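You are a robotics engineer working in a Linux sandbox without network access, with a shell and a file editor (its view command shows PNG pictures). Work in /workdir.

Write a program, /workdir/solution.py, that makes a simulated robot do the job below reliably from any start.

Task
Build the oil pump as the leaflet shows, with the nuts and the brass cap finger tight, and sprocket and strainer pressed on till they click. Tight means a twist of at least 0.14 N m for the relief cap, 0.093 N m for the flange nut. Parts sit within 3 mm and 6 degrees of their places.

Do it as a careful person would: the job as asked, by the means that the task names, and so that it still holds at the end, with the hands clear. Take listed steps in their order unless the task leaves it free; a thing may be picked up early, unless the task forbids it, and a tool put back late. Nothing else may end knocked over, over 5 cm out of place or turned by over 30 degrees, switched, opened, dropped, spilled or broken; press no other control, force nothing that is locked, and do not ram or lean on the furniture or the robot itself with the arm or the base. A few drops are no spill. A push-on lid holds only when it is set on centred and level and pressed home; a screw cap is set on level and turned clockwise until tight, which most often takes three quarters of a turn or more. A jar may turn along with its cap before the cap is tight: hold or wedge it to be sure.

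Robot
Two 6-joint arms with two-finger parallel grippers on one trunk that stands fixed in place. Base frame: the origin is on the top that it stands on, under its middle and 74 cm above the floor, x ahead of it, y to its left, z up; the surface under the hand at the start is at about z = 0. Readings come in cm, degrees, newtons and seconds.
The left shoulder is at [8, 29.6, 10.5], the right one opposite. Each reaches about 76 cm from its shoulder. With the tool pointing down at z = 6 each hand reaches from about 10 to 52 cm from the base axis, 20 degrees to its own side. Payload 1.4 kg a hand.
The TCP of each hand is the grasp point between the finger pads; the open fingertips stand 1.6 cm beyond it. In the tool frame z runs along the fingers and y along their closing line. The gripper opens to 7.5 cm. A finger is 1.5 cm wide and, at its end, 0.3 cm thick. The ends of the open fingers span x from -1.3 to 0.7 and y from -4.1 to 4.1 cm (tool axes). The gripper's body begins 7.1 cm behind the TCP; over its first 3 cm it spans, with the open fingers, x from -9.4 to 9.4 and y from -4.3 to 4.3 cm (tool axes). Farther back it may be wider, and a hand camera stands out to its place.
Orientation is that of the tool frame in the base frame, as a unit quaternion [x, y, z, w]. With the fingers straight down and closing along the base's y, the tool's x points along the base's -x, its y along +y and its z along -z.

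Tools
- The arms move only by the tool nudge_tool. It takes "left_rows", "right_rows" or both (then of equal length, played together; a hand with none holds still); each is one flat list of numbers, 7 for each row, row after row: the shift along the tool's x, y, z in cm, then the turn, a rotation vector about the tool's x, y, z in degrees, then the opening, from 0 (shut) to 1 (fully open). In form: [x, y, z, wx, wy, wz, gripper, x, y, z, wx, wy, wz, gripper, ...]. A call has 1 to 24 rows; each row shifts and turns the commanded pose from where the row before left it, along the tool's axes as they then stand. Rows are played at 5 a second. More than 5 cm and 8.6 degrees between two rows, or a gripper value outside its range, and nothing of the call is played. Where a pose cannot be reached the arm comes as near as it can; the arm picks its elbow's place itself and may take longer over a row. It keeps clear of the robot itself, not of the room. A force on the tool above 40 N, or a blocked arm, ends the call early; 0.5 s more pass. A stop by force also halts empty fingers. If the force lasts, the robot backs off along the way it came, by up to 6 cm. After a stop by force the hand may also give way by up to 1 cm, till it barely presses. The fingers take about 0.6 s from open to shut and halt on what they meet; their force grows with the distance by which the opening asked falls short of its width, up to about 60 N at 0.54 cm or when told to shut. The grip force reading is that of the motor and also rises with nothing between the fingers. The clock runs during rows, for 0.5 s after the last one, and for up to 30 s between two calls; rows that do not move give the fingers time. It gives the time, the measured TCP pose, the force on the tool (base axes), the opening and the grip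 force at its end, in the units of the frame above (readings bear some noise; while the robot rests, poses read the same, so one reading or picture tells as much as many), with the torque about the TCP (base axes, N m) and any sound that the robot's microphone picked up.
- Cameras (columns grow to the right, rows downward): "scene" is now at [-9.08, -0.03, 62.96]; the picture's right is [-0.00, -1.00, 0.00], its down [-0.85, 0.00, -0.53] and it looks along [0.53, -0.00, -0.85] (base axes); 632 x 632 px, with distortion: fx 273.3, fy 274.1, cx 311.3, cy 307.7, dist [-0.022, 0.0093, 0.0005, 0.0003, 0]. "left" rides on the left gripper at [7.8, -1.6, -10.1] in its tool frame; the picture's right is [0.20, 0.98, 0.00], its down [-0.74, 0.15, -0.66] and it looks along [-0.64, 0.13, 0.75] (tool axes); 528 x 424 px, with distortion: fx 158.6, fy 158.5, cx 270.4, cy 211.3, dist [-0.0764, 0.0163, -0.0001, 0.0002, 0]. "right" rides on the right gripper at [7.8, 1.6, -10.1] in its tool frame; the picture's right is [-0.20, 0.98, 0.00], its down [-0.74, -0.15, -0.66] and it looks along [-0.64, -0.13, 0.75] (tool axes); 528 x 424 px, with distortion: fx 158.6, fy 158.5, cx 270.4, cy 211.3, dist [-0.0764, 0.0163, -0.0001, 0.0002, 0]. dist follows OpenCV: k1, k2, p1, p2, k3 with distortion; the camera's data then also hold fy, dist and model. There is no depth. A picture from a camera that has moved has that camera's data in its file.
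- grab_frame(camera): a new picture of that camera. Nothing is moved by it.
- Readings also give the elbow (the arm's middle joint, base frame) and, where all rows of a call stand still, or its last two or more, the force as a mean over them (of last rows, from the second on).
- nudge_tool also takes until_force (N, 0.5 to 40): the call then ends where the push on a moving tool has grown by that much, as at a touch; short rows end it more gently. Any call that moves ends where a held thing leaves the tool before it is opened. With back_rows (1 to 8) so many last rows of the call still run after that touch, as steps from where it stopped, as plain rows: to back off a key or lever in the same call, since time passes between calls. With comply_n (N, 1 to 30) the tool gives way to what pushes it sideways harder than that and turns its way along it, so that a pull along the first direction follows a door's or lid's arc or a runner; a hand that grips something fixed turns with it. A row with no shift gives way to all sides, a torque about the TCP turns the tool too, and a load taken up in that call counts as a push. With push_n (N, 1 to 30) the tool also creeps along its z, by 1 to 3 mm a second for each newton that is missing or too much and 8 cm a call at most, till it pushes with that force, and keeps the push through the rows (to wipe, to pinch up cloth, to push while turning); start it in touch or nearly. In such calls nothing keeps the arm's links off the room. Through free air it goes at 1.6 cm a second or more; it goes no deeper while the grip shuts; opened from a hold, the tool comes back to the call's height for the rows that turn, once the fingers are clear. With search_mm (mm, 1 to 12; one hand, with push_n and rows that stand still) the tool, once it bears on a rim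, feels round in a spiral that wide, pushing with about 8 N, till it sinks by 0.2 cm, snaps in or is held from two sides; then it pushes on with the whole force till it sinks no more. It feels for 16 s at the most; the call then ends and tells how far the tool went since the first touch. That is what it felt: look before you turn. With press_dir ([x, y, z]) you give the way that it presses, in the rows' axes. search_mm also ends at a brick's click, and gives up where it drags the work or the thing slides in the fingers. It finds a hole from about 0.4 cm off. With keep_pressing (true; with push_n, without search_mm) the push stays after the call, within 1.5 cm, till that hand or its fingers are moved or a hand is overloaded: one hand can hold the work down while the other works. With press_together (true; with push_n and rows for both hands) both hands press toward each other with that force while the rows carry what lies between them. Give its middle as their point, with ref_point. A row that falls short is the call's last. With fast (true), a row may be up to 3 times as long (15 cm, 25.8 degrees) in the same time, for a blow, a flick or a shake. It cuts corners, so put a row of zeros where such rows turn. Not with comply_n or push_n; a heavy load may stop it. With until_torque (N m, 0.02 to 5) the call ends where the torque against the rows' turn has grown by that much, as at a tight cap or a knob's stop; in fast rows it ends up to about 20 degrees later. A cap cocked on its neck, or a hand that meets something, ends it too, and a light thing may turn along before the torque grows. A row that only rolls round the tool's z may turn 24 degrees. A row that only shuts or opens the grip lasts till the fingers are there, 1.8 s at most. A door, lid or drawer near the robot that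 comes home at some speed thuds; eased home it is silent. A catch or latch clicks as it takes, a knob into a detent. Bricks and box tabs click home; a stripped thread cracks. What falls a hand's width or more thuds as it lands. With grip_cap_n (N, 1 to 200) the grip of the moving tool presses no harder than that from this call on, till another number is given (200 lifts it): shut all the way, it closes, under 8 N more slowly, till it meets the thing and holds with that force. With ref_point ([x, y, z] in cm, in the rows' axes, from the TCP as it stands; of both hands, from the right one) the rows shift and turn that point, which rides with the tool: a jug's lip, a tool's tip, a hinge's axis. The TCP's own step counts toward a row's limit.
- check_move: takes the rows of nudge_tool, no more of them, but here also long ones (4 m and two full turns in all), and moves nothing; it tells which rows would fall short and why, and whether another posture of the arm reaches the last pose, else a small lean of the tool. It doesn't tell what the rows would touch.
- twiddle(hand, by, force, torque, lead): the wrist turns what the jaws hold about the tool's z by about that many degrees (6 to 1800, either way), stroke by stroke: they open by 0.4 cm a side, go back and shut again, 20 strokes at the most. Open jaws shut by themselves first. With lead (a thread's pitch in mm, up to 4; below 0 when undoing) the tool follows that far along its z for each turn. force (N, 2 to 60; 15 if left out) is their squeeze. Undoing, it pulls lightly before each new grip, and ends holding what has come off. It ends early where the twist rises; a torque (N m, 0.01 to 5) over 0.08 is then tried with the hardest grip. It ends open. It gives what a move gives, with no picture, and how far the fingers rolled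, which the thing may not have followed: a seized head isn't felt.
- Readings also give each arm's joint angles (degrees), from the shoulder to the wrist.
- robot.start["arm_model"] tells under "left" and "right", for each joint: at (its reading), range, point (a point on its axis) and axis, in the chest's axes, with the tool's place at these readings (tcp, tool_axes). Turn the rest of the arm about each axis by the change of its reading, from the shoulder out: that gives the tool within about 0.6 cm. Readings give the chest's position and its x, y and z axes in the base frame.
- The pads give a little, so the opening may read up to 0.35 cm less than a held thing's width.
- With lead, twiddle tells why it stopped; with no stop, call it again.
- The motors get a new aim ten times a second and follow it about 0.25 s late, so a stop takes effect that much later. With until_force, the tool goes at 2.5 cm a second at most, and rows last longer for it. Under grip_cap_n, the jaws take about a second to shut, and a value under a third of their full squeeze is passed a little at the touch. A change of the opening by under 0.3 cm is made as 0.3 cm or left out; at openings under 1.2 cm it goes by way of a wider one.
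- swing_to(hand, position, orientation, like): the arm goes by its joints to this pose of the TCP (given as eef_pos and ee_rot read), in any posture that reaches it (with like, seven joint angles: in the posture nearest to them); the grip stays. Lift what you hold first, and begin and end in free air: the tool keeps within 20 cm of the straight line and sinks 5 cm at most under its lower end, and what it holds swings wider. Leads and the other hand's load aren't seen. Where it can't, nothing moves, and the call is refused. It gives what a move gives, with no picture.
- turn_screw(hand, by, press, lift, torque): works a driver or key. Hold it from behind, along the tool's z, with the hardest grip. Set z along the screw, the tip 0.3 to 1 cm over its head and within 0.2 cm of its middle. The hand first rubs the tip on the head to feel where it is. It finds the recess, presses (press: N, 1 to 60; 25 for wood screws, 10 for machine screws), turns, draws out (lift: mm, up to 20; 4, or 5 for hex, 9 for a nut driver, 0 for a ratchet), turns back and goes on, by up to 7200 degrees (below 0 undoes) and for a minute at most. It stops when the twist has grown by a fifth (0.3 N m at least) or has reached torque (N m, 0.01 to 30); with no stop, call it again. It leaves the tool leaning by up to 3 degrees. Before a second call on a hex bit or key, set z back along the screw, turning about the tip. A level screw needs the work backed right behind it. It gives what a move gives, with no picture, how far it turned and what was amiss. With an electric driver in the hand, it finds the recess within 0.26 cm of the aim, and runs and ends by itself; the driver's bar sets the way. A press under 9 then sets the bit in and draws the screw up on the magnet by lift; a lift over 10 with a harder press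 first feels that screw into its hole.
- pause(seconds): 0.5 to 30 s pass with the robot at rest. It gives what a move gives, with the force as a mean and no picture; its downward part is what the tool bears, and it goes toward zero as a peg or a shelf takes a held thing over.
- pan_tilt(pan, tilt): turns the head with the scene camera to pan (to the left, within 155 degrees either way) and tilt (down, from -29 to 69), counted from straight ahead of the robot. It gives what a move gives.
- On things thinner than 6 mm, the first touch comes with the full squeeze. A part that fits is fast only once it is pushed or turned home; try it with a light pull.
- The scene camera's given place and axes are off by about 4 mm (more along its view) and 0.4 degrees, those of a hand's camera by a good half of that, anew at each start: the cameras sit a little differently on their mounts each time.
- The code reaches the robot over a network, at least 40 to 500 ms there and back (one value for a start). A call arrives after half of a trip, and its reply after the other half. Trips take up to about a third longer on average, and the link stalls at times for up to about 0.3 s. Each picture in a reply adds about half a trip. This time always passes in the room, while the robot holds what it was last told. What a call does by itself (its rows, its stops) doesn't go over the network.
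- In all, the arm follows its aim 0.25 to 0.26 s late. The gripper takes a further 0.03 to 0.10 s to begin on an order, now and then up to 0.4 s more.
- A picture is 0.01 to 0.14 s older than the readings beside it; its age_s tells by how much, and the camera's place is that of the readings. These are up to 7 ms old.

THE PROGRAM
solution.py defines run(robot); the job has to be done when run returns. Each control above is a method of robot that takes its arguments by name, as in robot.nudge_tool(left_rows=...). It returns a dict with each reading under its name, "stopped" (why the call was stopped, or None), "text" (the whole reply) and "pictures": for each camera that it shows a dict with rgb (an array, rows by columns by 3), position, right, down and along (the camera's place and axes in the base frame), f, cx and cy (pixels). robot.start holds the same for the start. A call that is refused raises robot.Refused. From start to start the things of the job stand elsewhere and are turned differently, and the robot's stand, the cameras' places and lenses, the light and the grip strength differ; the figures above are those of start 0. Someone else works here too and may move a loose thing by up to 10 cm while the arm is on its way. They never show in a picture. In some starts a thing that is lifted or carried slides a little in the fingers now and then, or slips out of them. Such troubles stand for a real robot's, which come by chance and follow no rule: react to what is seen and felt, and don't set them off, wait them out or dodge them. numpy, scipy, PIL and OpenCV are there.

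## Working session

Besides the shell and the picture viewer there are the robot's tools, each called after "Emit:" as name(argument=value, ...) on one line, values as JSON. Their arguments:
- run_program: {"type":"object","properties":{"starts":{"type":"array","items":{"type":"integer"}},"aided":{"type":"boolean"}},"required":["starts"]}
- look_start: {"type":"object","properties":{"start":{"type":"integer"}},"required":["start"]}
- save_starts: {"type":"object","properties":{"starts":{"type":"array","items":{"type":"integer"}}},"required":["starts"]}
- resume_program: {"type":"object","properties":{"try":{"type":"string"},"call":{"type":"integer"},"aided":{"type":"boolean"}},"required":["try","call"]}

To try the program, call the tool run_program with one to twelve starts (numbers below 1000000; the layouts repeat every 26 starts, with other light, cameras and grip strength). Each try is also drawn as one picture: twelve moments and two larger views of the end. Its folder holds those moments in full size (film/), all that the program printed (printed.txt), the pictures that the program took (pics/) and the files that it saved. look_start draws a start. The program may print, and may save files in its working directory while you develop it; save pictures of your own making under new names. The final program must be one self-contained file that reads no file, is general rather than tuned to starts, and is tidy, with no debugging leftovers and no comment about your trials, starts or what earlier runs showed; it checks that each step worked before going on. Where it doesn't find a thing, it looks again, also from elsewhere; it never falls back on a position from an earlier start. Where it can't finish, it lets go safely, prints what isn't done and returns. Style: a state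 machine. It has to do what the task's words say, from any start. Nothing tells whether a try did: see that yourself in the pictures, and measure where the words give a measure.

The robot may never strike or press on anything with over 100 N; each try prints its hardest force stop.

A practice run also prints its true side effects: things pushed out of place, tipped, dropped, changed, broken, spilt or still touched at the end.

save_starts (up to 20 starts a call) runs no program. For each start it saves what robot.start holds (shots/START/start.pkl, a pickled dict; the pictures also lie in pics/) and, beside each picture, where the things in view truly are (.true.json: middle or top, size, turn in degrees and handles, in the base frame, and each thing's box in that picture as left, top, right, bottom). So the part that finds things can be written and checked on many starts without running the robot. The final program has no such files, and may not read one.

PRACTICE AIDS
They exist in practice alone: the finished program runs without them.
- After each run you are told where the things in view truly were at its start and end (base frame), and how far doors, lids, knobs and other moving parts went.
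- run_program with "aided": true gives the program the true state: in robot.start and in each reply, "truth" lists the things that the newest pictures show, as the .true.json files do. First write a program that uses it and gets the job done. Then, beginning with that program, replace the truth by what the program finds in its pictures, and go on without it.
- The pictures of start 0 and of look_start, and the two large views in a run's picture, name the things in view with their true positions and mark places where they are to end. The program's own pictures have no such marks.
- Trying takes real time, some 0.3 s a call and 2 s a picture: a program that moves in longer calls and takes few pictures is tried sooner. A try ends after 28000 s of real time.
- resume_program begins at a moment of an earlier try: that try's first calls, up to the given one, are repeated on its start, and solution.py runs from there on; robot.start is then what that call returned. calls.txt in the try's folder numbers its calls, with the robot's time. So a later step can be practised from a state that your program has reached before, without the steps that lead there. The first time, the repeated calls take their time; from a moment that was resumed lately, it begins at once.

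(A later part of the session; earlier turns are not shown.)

```bash
cd /workdir; ls; wc -l src/*.py dev/*.py; cat mk.sh; cat ed.py
```

```text
bak
dev
ed.py
lib.py
mk.sh
pics
runs
shots
solution.py
src
start0
tmp
tools.py
    66 src/explore_base.py
   123 src/p1_geom.py
   167 src/p2_solid.py
   198 src/p30_models.py
   108 src/p35_kinds.py
   259 src/p4_view.py
   158 src/p5_find.py
   232 src/p6_arm.py
   103 src/p7_bench.py
   155 src/p8_plan.py
   123 src/p90_lookout.py
   204 src/p91_hands.py
   173 src/p92_job.py
    79 src/x_survey.py
    27 dev/ba.py
    19 dev/ba2.py
    15 dev/c1.py
    37 dev/c2.py
    14 dev/c3.py
    27 dev/cal1.py
    32 dev/cal2.py
    59 dev/cal3.py
    32 dev/cal4.py
    60 dev/cal5.py
    24 dev/cal6.py
    32 dev/cal7.py
    44 dev/cal8.py
    11 dev/d1.py
    12 dev/d2.py
     7 dev/d3.py
    23 dev/d4.py
    21 dev/d5.py
    25 dev/d6.py
    18 dev/d7.py
    36 dev/err.py
    86 dev/fake.py
    32 dev/fing.py
     9 dev/odd.py
    35 dev/parts.py
    18 dev/rec.py
    15 dev/selfc.py
    81 dev/trace.py
    22 dev/x1.py
    25 dev/x2.py
    22 dev/x3.py
    17 dev/x4.py
    23 dev/x5.py
    54 dev/x_cal.py
   155 dev/xb.py
  3317 total
#!/bin/bash
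# mk.sh extra-files... : builds solution.py from src/p*.py plus dev files
cd /workdir
python3 - "$@" <<'P'
import sys,glob
s='\n\n\n'.join(open(f).read().strip('\n') for f in sorted(glob.glob('src/p[0-9]*.py'))+sys.argv[1:])+'\n'
open('solution.py','w').write(s); compile(s,'solution.py','exec'); print(s.count('\n'),'lines')
P
def sub(f,a,b):
    s=open(f).read(); assert s.count(a)==1,(f,a,s.count(a)); open(f,'w').write(s.replace(a,b))
def between(f,a,b,new):
    s=open(f).read(); i=s.index(a); j=s.index(b,i) if b else len(s); open(f,'w').write(s[:i]+new+s[j:])
```

```bash
cd /workdir; cat src/p1_geom.py src/p2_solid.py src/p30_models.py src/p35_kinds.py
```

```text
import itertools
import math
from collections import Counter
from dataclasses import dataclass, field
from enum import Enum, auto
from functools import cached_property, lru_cache

import cv2
import numpy as np
from scipy import ndimage
from scipy.spatial import ConvexHull, cKDTree
from scipy.spatial.transform import Rotation


# ---------------------------------------------------------------------------
# Poses: 4 x 4 matrices, in centimetres and degrees
# ---------------------------------------------------------------------------

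UP = np.array([0.0, 0.0, 1.0])


def shift(x, y=None, z=None):
    offset = np.asarray(x, float) if y is None else np.stack(np.broadcast_arrays(x, y, z), -1)
    pose = np.tile(np.eye(4), offset.shape[:-1] + (1, 1))
    pose[..., :3, 3] = offset
    return pose


def turn(vector):
    """The pose that turns by a rotation vector."""
    pose = np.eye(4)
    pose[:3, :3] = cv2.Rodrigues(np.radians(np.asarray(vector, float)))[0]
    return pose


def turn_round(axis, angle):
    a, b = (axis + 1) % 3, (axis + 2) % 3
    pose = np.tile(np.eye(4), np.shape(angle) + (1, 1))
    pose[..., a, a] = pose[..., b, b] = np.cos(np.radians(angle))
    pose[..., b, a] = np.sin(np.radians(angle))
    pose[..., a, b] = -pose[..., b, a]
    return pose


def turn_x(angle):
    return turn_round(0, angle)


def turn_y(angle):
    return turn_round(1, angle)


def turn_z(angle):
    return turn_round(2, angle)


def turn_of(pose):
    """The rotation vector of a pose."""
    return Rotation.from_matrix(pose[..., :3, :3]).as_rotvec(degrees=True)


def turn_about(point, vector):
    return shift(point) @ turn(vector) @ shift(-np.asarray(point))


def inverse(pose):
    back = pose.copy()
    back[..., :3, :3] = np.swapaxes(pose[..., :3, :3], -1, -2)
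    back[..., :3, 3:] = -back[..., :3, :3] @ pose[..., :3, 3:]
    return back


def apply(pose, points):
    """Carries a point or a row of points along with a pose, or with each of many."""
    points = np.asarray(points, float)
    offset = pose[..., :3, 3] if points.ndim == 1 else pose[..., None, :3, 3]
    return points @ np.swapaxes(pose[..., :3, :3], -1, -2) + offset


def difference(a, b):
    """The shift and the turn, in the outer frame's axes, that take pose a to pose b."""
    return np.r_[b[:3, 3] - a[:3, 3], turn_of(b @ inverse(a))]


def straying(a, b):
    """The shift and the turn, in the axes of pose a, that take it to pose b."""
    return difference(np.eye(4), inverse(a) @ b)


def moved(pose, step):
    return shift(step[:3]) @ turn_about(pose[:3, 3], step[3:]) @ pose


def length(vector):
    return float(np.linalg.norm(vector))


def unit(vectors):
    vectors = np.asarray(vectors, float)
    return vectors / (np.linalg.norm(vectors, axis=-1, keepdims=True) + 1e-12)


def wrap(angle, period=360.0):
    return (angle + period / 2) % period - period / 2


def bearing(vector):
    return math.degrees(math.atan2(vector[1], vector[0]))


def turn_between(a, b):
    """The shortest rotation vector that takes direction a to direction b."""
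    axis = np.cross(a, b)
    return unit(axis) * math.degrees(math.atan2(length(axis), np.dot(a, b)))


def tilt_of(pose):
    return np.degrees(np.arccos(np.clip(pose[..., 2, 2], -1, 1)))


def combinations(*axes):
    """Each combination of the axes' values, as one flat array for each axis."""
    return [column.ravel() for column in np.meshgrid(*axes, indexing="ij")]
# ---------------------------------------------------------------------------
# Shapes: stacks of prisms and cones that know their own edges
# ---------------------------------------------------------------------------

def circle(radius, x=0.0, y=0.0, corners=36):
    angles = np.arange(corners) * 2 * np.pi / corners
    return np.c_[x + radius * np.cos(angles), y + radius * np.sin(angles)]


def rectangle(width, depth, x=0.0, y=0.0):
    return np.array([(-1, -1), (1, -1), (1, 1), (-1, 1)]) * (width / 2, depth / 2) + (x, y)


def hull(*outlines):
    points = np.vstack(outlines)
    return points[ConvexHull(points).vertices]


def toothed(teeth, flank):
    """The outline of a wheel; flank lists (radius, half width) from a tooth's root to its tip."""
    tooth = [(r, -w, 0) for r, w in flank] + [(r, w, 0) for r, w in flank[::-1]]
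    return np.vstack([apply(turn_z(360 * k / teeth), tooth)[:, :2] for k in range(teeth)])


HIDDEN, FAINT, CLEAR = range(3)


@dataclass
class Layer:
    """An outline drawn from height low to high; a convex one may end there in another outline, head.

    shows tells how well the lower rim, the upper rim and the corners between them can be seen:
    a faint edge counts only where it borders on the background.
    """
    outline: np.ndarray
    low: float
    high: float
    head: np.ndarray = None
    hole: bool = False
    shows: tuple = (CLEAR, CLEAR, CLEAR)

    def rings(self):
        head = self.outline if self.head is None else self.head
        return [np.c_[ring, np.full(len(ring), z)] for ring, z in ((self.outline, self.low), (head, self.high))]

    def shell(self):
        """Points on the walls, no more than a few cm apart."""
        rings = np.linspace(*self.rings(), 2 + int((self.high - self.low) / 3))
        turned_on = np.roll(rings, -1, 1)
        return np.linspace(rings, turned_on, 1 + int(np.abs(turned_on - rings).max() / 3), False).reshape(-1, 3)

    def walls(self):
        foot, head = self.rings()
        return unit(np.cross(np.roll(foot, -1, 0) - foot, head - foot))


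def bore(outline, low, high):
    return Layer(outline, low, high, hole=True, shows=(CLEAR if low == 0 else HIDDEN, CLEAR, HIDDEN))


def turned(profile, x=0.0, y=0.0):
    """The layers of a round piece, from its profile as (height, radius) pairs."""
    return [Layer(circle(r0, x, y), z0, z1, None if r0 == r1 else circle(r1, x, y), shows=(FAINT, FAINT, FAINT))
            for (z0, r0), (z1, r1) in zip(profile, profile[1:]) if z1 > z0]


class Solid:
    """Layers, each added to or bored out of those before; band is (low, high, radius) of a dark ring on it."""
    CELL = 0.04
    CREASE = math.cos(math.radians(40))

    def __init__(self, layers, spacing=0.15, band=None):
        self.spacing = spacing
        self.pieces = [layer.shell() for layer in layers if not layer.hole]
        corners = np.vstack(self.pieces)
        self.corners = corners[ConvexHull(corners).vertices]
        self.least, self.most = corners.min(0), corners.max(0)
        self.middle, self.radius = (self.least + self.most) / 2, length(self.most - self.least) / 2
        self.layers = [(layer, self._inside_test(layer)) for layer in layers]
        samples = [edge for layer in layers for edge in self._edges(layer, spacing)]
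        points, along, first, second, shows = (np.concatenate(column) for column in zip(*samples))
        around = [self.contains(points + 0.08 * (a * unit(first + second) + b * unit(first - second)))
                  for a, b in ((1, 0), (-1, 0), (0, 1), (0, -1))]
        sharp = np.sum(first * second, 1) < self.CREASE
        real = (~around[0] & around[1]) & (shows != HIDDEN) & ~(sharp & (around[2] != around[3]))
        samples = [[column[real] for column in (points, along, first, second, sharp & (shows == CLEAR), ~real)]]
        for height, sign in zip(band or (), (1, -1)):
            out, always = np.c_[circle(1), np.zeros(36)], np.ones(36, bool)
            samples.append((out * band[2] + height * UP, sign * np.cross(UP, out), out, out, always, always))
        self.points, self.along, *self.faces, self.clear, self.dark_on_left = map(np.concatenate, zip(*samples))

    def _inside_test(self, layer):
        if layer.head is not None:
            walls = layer.walls()
            offsets = np.sum(walls * layer.rings()[0], 1)
            return lambda points: np.all(points @ walls.T < offsets, 1)
        size = np.ceil((self.most - self.least)[:2] / self.CELL).astype(int) + 2
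        corners = np.round((layer.outline - self.least[:2]) / self.CELL * 16).astype(np.int32)
        mask = cv2.fillPoly(np.zeros(size[::-1], np.uint8), [corners], 1, shift=4).T > 0
        return lambda points: mask[tuple(np.round((points[:, :2] - self.least[:2]) / self.CELL).astype(int).T)]

    @staticmethod
    def _edges(layer, spacing):
        """Yields points on edges, with the edge's direction, its two faces' normals and how it shows."""
        foot, head = layer.rings()
        walls = layer.walls() * (-1 if layer.hole else 1)
        for shows, ring, normal in zip(layer.shows, (foot, head), (-UP, UP)):
            sides = np.roll(ring, -1, 0) - ring
            ends = np.r_[0, np.cumsum(np.linalg.norm(sides, axis=1))]
            number = max(16, int(ends[-1] / spacing))
            marks = (np.arange(number) + 0.5) * ends[-1] / number
            side = np.searchsorted(ends, marks) - 1
            along = unit(sides[side])
            for sign in (1, -1):
                yield (ring[side] + along * (marks - ends[side])[:, None], along, walls[side],
                       np.tile(sign * normal, (number, 1)), np.full(number, shows))
        number = int(np.linalg.norm(head - foot, axis=1).max() / spacing)
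        for k in range(number):
            yield (foot + (head - foot) * (k + 0.5) / number, unit(head - foot), walls, np.roll(walls, 1, 0),
                   np.full(len(foot), layer.shows[2]))

    def contains(self, points):
        result = np.zeros(points.shape[:-1], bool)
        near = np.all((points > self.least) & (points < self.most), axis=-1)
        points = points[near]
        inside = np.zeros(len(points), bool)
        for layer, test in self.layers:
            level = np.flatnonzero((points[:, 2] >= layer.low) & (points[:, 2] < layer.high))
            inside[level[test(points[level])]] = not layer.hole
        result[near] = inside
        return result

    def hides(self, points, eye):
        """Which of the points the solid hides from the eye (all in the solid's frame)."""
        rays = eye - points
        reach = np.linalg.norm(rays, axis=1)
        rays = rays / reach[:, None] + 1e-9
        a, b = (self.least - points) / rays, (self.most - points) / rays
        enter = np.maximum(np.minimum(a, b).max(1), 0.1)
        leave = np.minimum(np.maximum(a, b).min(1), reach)
        crossing = np.flatnonzero(leave > enter)
        steps = enter[crossing, None] + (leave - enter)[crossing, None] * np.linspace(0.02, 1, 36) ** 1.5
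        hidden = np.zeros(len(points), bool)
        hidden[crossing] = self.contains(points[crossing, None] + steps[..., None] * rays[crossing, None]).any(1)
        return hidden

    def edges_seen_from(self, eye):
        first, second = (np.sum(face * (eye - self.points), 1) > 0 for face in self.faces)
        index = np.flatnonzero((first != second) | (self.clear & first))
        lifted = self.points[index] + 0.07 * unit(self.faces[0][index] + self.faces[1][index])
        return index[~self.hides(lifted, eye)]

    @cached_property
    def _distance_field(self):
        cell = max(0.08, (self.most - self.least).max() / 100)
        origin = self.least - 1.5 + cell / 2
        axes = [np.arange(low, high + 1.5, cell) for low, high in zip(origin, self.most)]
        outside = ~self.contains(np.stack(np.meshgrid(*axes, indexing="ij"), -1))
        return origin, cell, (ndimage.distance_transform_edt(outside) - 0.5) * cell

    def distance(self, points):
        """How far points in the solid's frame are from it, at the least."""
        origin, cell, distances = self._distance_field
        cells = (points - origin) / cell
        nearest = np.clip(cells, 0, np.array(distances.shape) - 1)
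        within = distances[tuple(np.moveaxis(np.round(nearest).astype(int), -1, 0))]
        return np.sign(within) * np.hypot(within, np.linalg.norm(cells - nearest, axis=-1) * cell)
# ---------------------------------------------------------------------------
# The pump. Its frame lies on the bench under the middle between the gears, with
# x toward the relief valve; each part's frame lies at its foot, on its axis.
# ---------------------------------------------------------------------------

SHAFTS = ((-1.6, 0.0), (1.6, 0.0))
STUDS = ((-5.2, 0.0), (2.4, 3.5), (2.4, -3.5))
VALVE = (7.2, 0.0)
PORT = (-2.4, 6.0)
PLATE_SIZE, PLATE_MIDDLE = (19.6, 15.0), (1.0, 1.32)
PLATE_TOP, POCKET_FLOOR, BODY_TOP, VALVE_TOP, STUD_TOP = 0.77, 2.58, 4.8, 5.57, 6.95
COVER_PLATE = 0.8


def body_outline(inset):
    return hull(*(circle(radius - inset, x, y) for radius, x, y in (
        (1.27, -5.24, 0), (1.49, 2.38, -3.28), (1.76, 7.14, 0.02), (1.7, -2.35, 5.92), (1.39, -2.5, -2.29))))


BODY = Solid([
    Layer(rectangle(*PLATE_SIZE, *PLATE_MIDDLE), 0, PLATE_TOP - 0.13, shows=(FAINT, FAINT, HIDDEN)),
    Layer(rectangle(*np.subtract(PLATE_SIZE, 0.15), *PLATE_MIDDLE), PLATE_TOP - 0.13, PLATE_TOP,
          shows=(HIDDEN, FAINT, HIDDEN)),
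    *(Layer(circle(0.72, PLATE_MIDDLE[0] + x, PLATE_MIDDLE[1] + y), PLATE_TOP, PLATE_TOP + 0.12,
            shows=(CLEAR, FAINT, HIDDEN)) for x in (-8.6, 8.6) for y in (-6.3, 6.3)),
    *(Layer(circle(0.55, PLATE_MIDDLE[0] + x, PLATE_MIDDLE[1] + y), PLATE_TOP + 0.12, PLATE_TOP + 0.55,
            shows=(HIDDEN, HIDDEN, HIDDEN)) for x in (-8.6, 8.6) for y in (-6.3, 6.3)),
    Layer(body_outline(0), PLATE_TOP, BODY_TOP - 0.07, shows=(HIDDEN, CLEAR, HIDDEN)),
    Layer(body_outline(0.07), BODY_TOP - 0.07, BODY_TOP, shows=(HIDDEN, FAINT, HIDDEN)),
    Layer(circle(1.0, *VALVE), BODY_TOP, VALVE_TOP, shows=(CLEAR, FAINT, FAINT)),
    *(Layer(circle(0.38, *stud), BODY_TOP, STUD_TOP, shows=(CLEAR, FAINT, FAINT)) for stud in STUDS),
    *(bore(circle(1.99, *shaft), POCKET_FLOOR, BODY_TOP) for shaft in SHAFTS),
    *(bore(circle(0.73, *shaft), PLATE_TOP, POCKET_FLOOR) for shaft in SHAFTS),
    bore(circle(0.71, *VALVE), 1.0, VALVE_TOP),
    bore(circle(0.815, *PORT), 1.0, BODY_TOP)], 0.25)

GEAR_WHEEL = Layer(toothed(10, ((1.2, 0.21), (1.55, 0.2), (1.91, 0.07))), 1.4, 3.55, shows=(FAINT, CLEAR, FAINT))
GEAR_FOOT = turned(((0, 0.58), (0.12, 0.7), (1.4, 0.7)))
LONG_GEAR = Solid([*GEAR_FOOT, GEAR_WHEEL,
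                   *turned(((3.55, 0.7), (5.7, 0.7), (5.8, 0.6), (5.8, 0.49), (7.28, 0.49), (7.4, 0.37)))])
SHORT_GEAR = Solid([*GEAR_FOOT, GEAR_WHEEL, *turned(((3.55, 0.7), (4.68, 0.7), (4.8, 0.58)))])
COVER = Solid([
    Layer(hull(*(circle(1.07, *stud) for stud in STUDS), *(circle(2.55, *shaft) for shaft in SHAFTS)), 0, COVER_PLATE),
    Layer(hull(*(circle(1.16, *shaft) for shaft in SHAFTS)), COVER_PLATE, 2.2, shows=(FAINT, CLEAR, FAINT)),
    *(bore(circle(0.47, *stud), 0, COVER_PLATE) for stud in STUDS),
    *(bore(circle(0.74, *shaft), 0, 2.2) for shaft in SHAFTS)], 0.2)
NUT = Solid([*turned(((0, 0.85), (0.1, 0.85), (0.26, 0.72))),
             Layer(circle(0.745, corners=6), 0.26, 1.05, shows=(CLEAR, CLEAR, FAINT)), bore(circle(0.41), 0, 1.05)], 0.1)
PISTON = Solid(turned(((0, 0.58), (0.1, 0.68), (1.9, 0.68), (1.96, 0.62), (1.96, 0.3), (4.1, 0.3), (4.2, 0.2))), 0.1,
               band=(0.77, 0.96, 0.68))
SPRING = Solid([*turned(((0, 0.6), (2.6, 0.6))), bore(circle(0.44), 0.01, 2.6)], 0.1)
CAP = Solid([Layer(circle(1.52, corners=6), 0, 2.83, shows=(CLEAR, FAINT, CLEAR)),
             Layer(circle(1.52, corners=6), 2.83, 2.9, circle(1.43, corners=6), shows=(FAINT, FAINT, FAINT)),
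             bore(circle(1.03), 0, 2.6)])
SPROCKET = Solid([Layer(toothed(18, ((2.33, 0.255), (2.7, 0.055))), 0, 0.38, shows=(FAINT, CLEAR, HIDDEN)),
                  Layer(circle(1.08), 0.38, 1.4), bore(circle(0.55), 0, 1.4)])
STRAINER = Solid(turned(((0, 0.66), (0.15, 0.81), (1.5, 0.81), (1.5, 1.08), (1.75, 1.08), (1.75, 0.81), (5.47, 0.81),
                         (6.5, 2.4), (7.4, 2.4))))

LARGE_RACK = Solid([Layer(rectangle(17.0, 5.66), 0, 1.6, shows=(FAINT, CLEAR, FAINT)),
                    Layer(rectangle(20.6, 2.4), 0, 0.3, shows=(HIDDEN, HIDDEN, HIDDEN)),
                    *(bore(circle(0.75, x), 0.3, 1.6) for x in (-5.7, 0, 5.7))], 0.3)
SMALL_RACK = Solid([Layer(rectangle(11.0, 4.0), 0, 1.3, shows=(FAINT, CLEAR, FAINT)),
                    Layer(rectangle(14.6, 2.4), 0, 0.3, shows=(HIDDEN, HIDDEN, HIDDEN)),
                    *(bore(circle(0.7, x), 0.3, 1.3) for x in (-2.7, 2.7))], 0.3)
LEAFLET_SHEET = Layer(rectangle(42.2, 0.35), 0, 26.1, rectangle(42.2, 0.35, 0, 15), shows=(FAINT, FAINT, FAINT))
LEAFLET = Solid([LEAFLET_SHEET,
                 Layer(rectangle(41.6, 19, 0, 9.6), 0, 24, rectangle(30, 0.3, 0, 14.1), shows=(HIDDEN, HIDDEN, HIDDEN))], 0.6)
BACK_WALL = Solid([Layer(rectangle(140, 4, 0, 42), 0, 80),
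                   *(Layer(rectangle(16, 12, x, 34), 0, 24) for x in (-62, 62))], 5)


# ---------------------------------------------------------------------------
# The arms' build
# ---------------------------------------------------------------------------

SIDE = {"right": 1, "left": -1}
JOINT_AXES = (2, 1, 1, 1, 0, 2)
JOINT_LEAST = np.array([-148.0, -88, 2, -88, 2, -118])
JOINT_MOST = np.array([173.0, 118, 175, 88, 178, 118])
SHOULDER_OUT, UPPER_ARM, FOREARM, ELBOW_KINK, WRIST = 2.0, 26.4, 25.22, 13.76, 7.4
WRIST_TO_TOOL = np.array([4.4, 0.0, 16.63])
FULL_OPENING = 7.5
DRAWN_IN = np.array([0.0, -35, 100, 70, 90, 0])
PARKED = np.array([0.0, -35, 100, 50, 90, 0])
UPPER_ARM_BALLS, LINK_BALLS = 4, 13
POINTING_DOWN = turn_y(180)
# Cross-sections of a finger in the tool frame: z, back and front in x, inner and outer face in y.
FINGER = ((-4.81, -5.87, 0.65, 0.286, 2.244), (-1.25, -3.02, 0.65, 0.11, 0.761),
          (1.27, -0.60, 0.65, -0.013, 0.311), (1.374, -0.16, 0.50, -0.018, 0.15))
POLE = Solid([Layer(rectangle(6, 6), 3, 66, rectangle(18, 8, -6))], 5)
POLE_FOOT = Solid([Layer(rectangle(10, 10), 0, 3)], 5)
ARM_FOOT = Solid([Layer(rectangle(8, 21), 0, 1.5), Layer(circle(6, corners=12), 1.5, 12)], 5)


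@lru_cache(maxsize=64)
def fingers(opening):
    layers = []
    for side in (-1, 1):
        rings = [rectangle(front - back, outer - inner, (front + back) / 2, side * (opening + inner + outer) / 2)
                 for _, back, front, inner, outer in FINGER]
        layers += [Layer(rings[k], FINGER[k][0], FINGER[k + 1][0], rings[k + 1],
                         shows=(HIDDEN, FAINT if k == 2 else HIDDEN, FAINT)) for k in range(3)]
    return Solid(layers)


def arm_root(side):
    return np.array([6.0, -30.0 * side, 10.5])


def camera_mount(side):
    """Where a hand's camera is meant to sit in the tool frame."""
    right, along = unit((-0.203 * side, 0.979, 0)), unit((-0.643, -0.1333 * side, 0.7543))
    mount = shift(7.8, 1.6 * side, -10.1)
    mount[:3, :3] = Rotation.from_matrix(np.c_[right, np.cross(along, right), along]).as_matrix()
    return mount


def link_frames(side, joints):
    """The frames of the six links, each with its origin in its joint, and then the tool's."""
    q = np.moveaxis(np.asarray(joints, float), -1, 0)
    steps = (shift(arm_root(side)) @ turn_z(side * q[0]),
             shift(SHOULDER_OUT, 0, 0) @ turn_y(q[1]),
             shift(0, 0, UPPER_ARM) @ turn_y(q[2] - ELBOW_KINK),
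             shift(0, 0, FOREARM) @ turn_y(q[3] + ELBOW_KINK),
             shift(0, 0, WRIST) @ turn_x(side * (q[4] - 90)),
             turn_z(side * q[5]),
             shift(WRIST_TO_TOOL))
    return list(itertools.accumulate(steps, np.matmul))


def joint_motions(side, joints, point):
    """How a point of the tool shifts (cm) and the tool turns for a radian of each joint: one row a joint."""
    frames = link_frames(side, joints)
    axes = np.stack([frame[..., :3, axis] * (1 if axis == 1 else side) for frame, axis in zip(frames, JOINT_AXES)], -2)
    levers = np.stack([apply(frames[6], point) - frame[..., :3, 3] for frame in frames[:6]], -2)
    return np.concatenate([np.cross(axes, levers), axes], -1)


def joints_for(side, tool):
    """The joint angles for a tool pose, or for each of many; NaN where the arm is too short."""
    x, y, z = np.moveaxis(apply(tool, -WRIST_TO_TOOL) - arm_root(side), -1, 0)
    swing = np.arctan2(y, x)
    hand = turn_z(-np.degrees(swing)) @ tool
    pitch = np.arctan2(hand[..., 0, 2], hand[..., 2, 2]) % (2 * np.pi)
    out, up = np.hypot(x, y) - SHOULDER_OUT - WRIST * np.sin(pitch), z - WRIST * np.cos(pitch)
    cosine = (out ** 2 + up ** 2 - UPPER_ARM ** 2 - FOREARM ** 2) / (2 * UPPER_ARM * FOREARM)
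    bend = np.arccos(np.where(np.abs(cosine) < 1, cosine, np.nan))
    shoulder = np.arctan2(out, up) - np.arctan2(FOREARM * np.sin(bend), UPPER_ARM + FOREARM * cosine)
    elbow = bend + np.radians(ELBOW_KINK)
    yaw = np.pi / 2 - side * np.arcsin(np.clip(hand[..., 1, 2], -1, 1))
    roll = np.arctan2(hand[..., 1, 0], hand[..., 1, 1])
    return np.degrees(np.stack([side * swing, shoulder, elbow, pitch - shoulder - elbow, yaw, side * roll], -1))


def balls_along(start, end, radius, number):
    return np.c_[np.linspace(start, end, number), np.full(number, radius)]


@lru_cache(maxsize=64)
def finger_balls(opening):
    """Balls (x, y, z, radius) that cover the fingers, in the tool frame."""
    balls = []
    for z, number in ((1.38, 3), (0.85, 4), (0.1, 4), (-0.7, 5), (-1.6, 5), (-2.7, 4), (-3.9, 4)):
        back, front, inner, outer = (np.interp(z, *np.array(FINGER).T[[0, k]]) for k in (1, 2, 3, 4))
        radius = max((outer - inner) / 2, 0.17)
        for y in np.array([-1, 1]) * (opening / 2 + inner + radius):
            balls.append(balls_along((back + radius, y, z), (front - radius, y, z), radius, number))
    return np.vstack(balls)


@lru_cache(maxsize=64)
def hand_balls(side, opening):
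    """Balls that cover the gripper's body and the camera, in the tool frame."""
    slides = [balls_along((-9.0, y, -5.7), (-0.4, y, -5.7), 1.3, 6) for y in (-opening / 2 - 1.2, opening / 2 + 1.2)]
    housing = [balls_along((-8.4, y, -7.8), (-0.9, y, -7.8), 2.0, 4) for y in (-2.8, 0, 2.8)]
    camera = camera_mount(side)[:3, 3]
    return np.vstack([*slides, *housing, balls_along((-4.4, 0, -11), (-4.4, 0, -18), 3.8, 3), [(-8, 0, -10.5, 2.5)],
                      balls_along((0, 0, -14), camera, 1.2, 5), [(*(camera + (0.4, 0, -0.5)), 2.0)]])


def arm_balls(side, joints, opening, carried):
    """The centres and radii of balls that cover an arm, with some room to spare, its fingers and their load."""
    frames = link_frames(side, joints)
    links = ((frames[1], balls_along((0, 0, 8), (0, 0, UPPER_ARM), 5.0, UPPER_ARM_BALLS)),
             (frames[2] @ turn_y(ELBOW_KINK), balls_along((-6, 0, 0), (-6, 0, 24.5), 4.2, 6)),
             (frames[3], balls_along((0, 0, WRIST), (-7, 0, WRIST), 4.0, 3)),
             (frames[6], hand_balls(side, round(opening, 1)) + (0, 0, 0, 0.3)),
             (frames[6], finger_balls(round(opening, 1))),
             (frames[6], carried))
    return (np.concatenate([apply(frame, balls[:, :3]) for frame, balls in links], -2),
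            np.concatenate([balls[:, 3] for _, balls in links]))


def ease(joints):
    """How many degrees the joints are from the nearest end of their range, or from a stretched elbow."""
    spare = np.minimum(joints - JOINT_LEAST - (0, 0, 28, 0, 0, 0), JOINT_MOST - joints).min(-1)
    return np.nan_to_num(spare, nan=-99.0)
# ---------------------------------------------------------------------------
# The parts: where each may be gripped, and where it belongs
# ---------------------------------------------------------------------------

ALL_ROUND = tuple(range(0, 360, 15))
FLATS, CORNERS = ALL_ROUND[::4], ALL_ROUND[2::4]


@dataclass
class Hold:
    """A place to grip a part: its height and width there, how well it serves, and from which sides."""
    height: float
    width: float
    merit: float = 0.0
    sides: tuple = ALL_ROUND
    offset: float = 0.0


GREY, BRASS, RED = range(3)


@dataclass(eq=False)
class Kind:
    """A kind of part, with the tilts at which it can lie.

    It looks the same after each turn by period, or after any turn if that is 0.
    """
    name: str
    solid: Solid
    period: float
    tilts: tuple
    holds: tuple
    colour: int = GREY
    squeeze: float = 60.0

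    @cached_property
    def resting_poses(self):
        """For each tilt, poses of all headings with the part's middle over the origin."""
        groups = []
        for tilt in self.tilts:
            headings = np.arange(0, 360 if tilt % 180 else self.period or 1, 12)
            poses = turn_z(headings) @ turn_y(tilt) @ turn_z(self.period / 2) @ shift(-self.solid.middle)
            groups.append(shift(0, 0, -apply(poses[0], self.solid.corners)[:, 2].min()) @ poses)
        return groups


LONG = Kind("long shaft gear", LONG_GEAR, 36, (0, 90, 109), (Hold(5.0, 1.4), Hold(6.6, 1.0, -0.5), Hold(2.4, 3.7, -3)))
SHORT = Kind("short shaft gear", SHORT_GEAR, 36, (0, 49, 90, 133), (Hold(4.2, 1.4), Hold(2.9, 3.7, -3)))
LID = Kind("pump cover", COVER, 360, (0, 180), tuple(Hold(1.65, 2.35, -abs(x), (0, 180), x) for x in (0, 1.2, -1.2)))
FLANGE_NUT = Kind("flange nut", NUT, 60, (0, 100, 180), (Hold(0.9, 1.29, 0, FLATS), Hold(0.9, 1.49, -4, CORNERS)), BRASS, 40)
RELIEF_PISTON = Kind("relief piston", PISTON, 0, (0, 90), (Hold(3.7, 0.6), Hold(1.5, 1.36, -2)))
RELIEF_SPRING = Kind("relief spring", SPRING, 0, (0, 90), (Hold(2.1, 1.2), Hold(1.3, 1.2, -1)), RED, 20)
RELIEF_CAP = Kind("relief cap", CAP, 60, (0, 90, 180), (Hold(1.9, 2.63, 0, FLATS), Hold(1.9, 3.04, -4, CORNERS)), BRASS)
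DRIVE = Kind("drive sprocket", SPROCKET, 20, (0, 180), (Hold(1.1, 2.16),))
FILTER = Kind("oil strainer", STRAINER, 0, (76, 88, 180), (Hold(6.95, 4.8), Hold(3.4, 1.6, -2)))
KINDS = (LONG, SHORT, LID, FLANGE_NUT, RELIEF_PISTON, RELIEF_SPRING, RELIEF_CAP, DRIVE, FILTER)


@dataclass(eq=False)
class Step:
    """A step of the leaflet.

    With its foot above clear the part touches nothing, below mouth it is guided, and at rest it
    needs a click or turning to get home. force is the most that it is pushed with (N). A thread
    has a pitch (cm) and is turned till its twist has grown by torque (N m).
    """
    kind: Kind
    place: tuple
    clear: float
    mouth: float
    rest: float
    home: float
    force: float = 8.0
    clicks: bool = False
    pitch: float = 0.0
    torque: float = 0.0


STEPS = (Step(LONG, SHAFTS[0], 4.8, 3.4, 1.2, 1.2, 14),
         Step(SHORT, SHAFTS[1], 4.8, 3.4, 1.2, 1.2, 14),
         Step(LID, (0, 0), 8.6, 7.0, 4.8, 4.8, 14),
         *(Step(FLANGE_NUT, stud, 6.95, 6.95, 6.35, 5.6, pitch=0.125, torque=0.2) for stud in STUDS),
         Step(RELIEF_PISTON, VALVE, 5.57, 5.57, 2.6, 2.6, 26),
         Step(RELIEF_SPRING, VALVE, 6.8, 6.8, 4.6, 4.6, 5),
         Step(RELIEF_CAP, VALVE, 7.3, 5.7, 5.5, 4.83, pitch=0.15, torque=0.3),
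         Step(DRIVE, SHAFTS[0], 8.6, 8.6, 7.2, 7.1, 34, clicks=True),
         Step(FILTER, PORT, 4.8, 4.8, 3.45, 3.3, 34, clicks=True))


@dataclass(eq=False)
class Thing:
    """Something on the bench; while it is carried, its pose is in the tool frame."""
    solid: Solid
    pose: np.ndarray
    kind: Kind = None
    support: float = 1.0

    @property
    def middle(self):
        return apply(self.pose, self.solid.middle)

    @property
    def shape(self):
        return self.solid, self.pose

    def balls(self):
        points = self.solid.points[np.linspace(0, len(self.solid.points) - 1, 40).astype(int)]
        return np.c_[apply(self.pose, points), np.zeros(len(points))]
```

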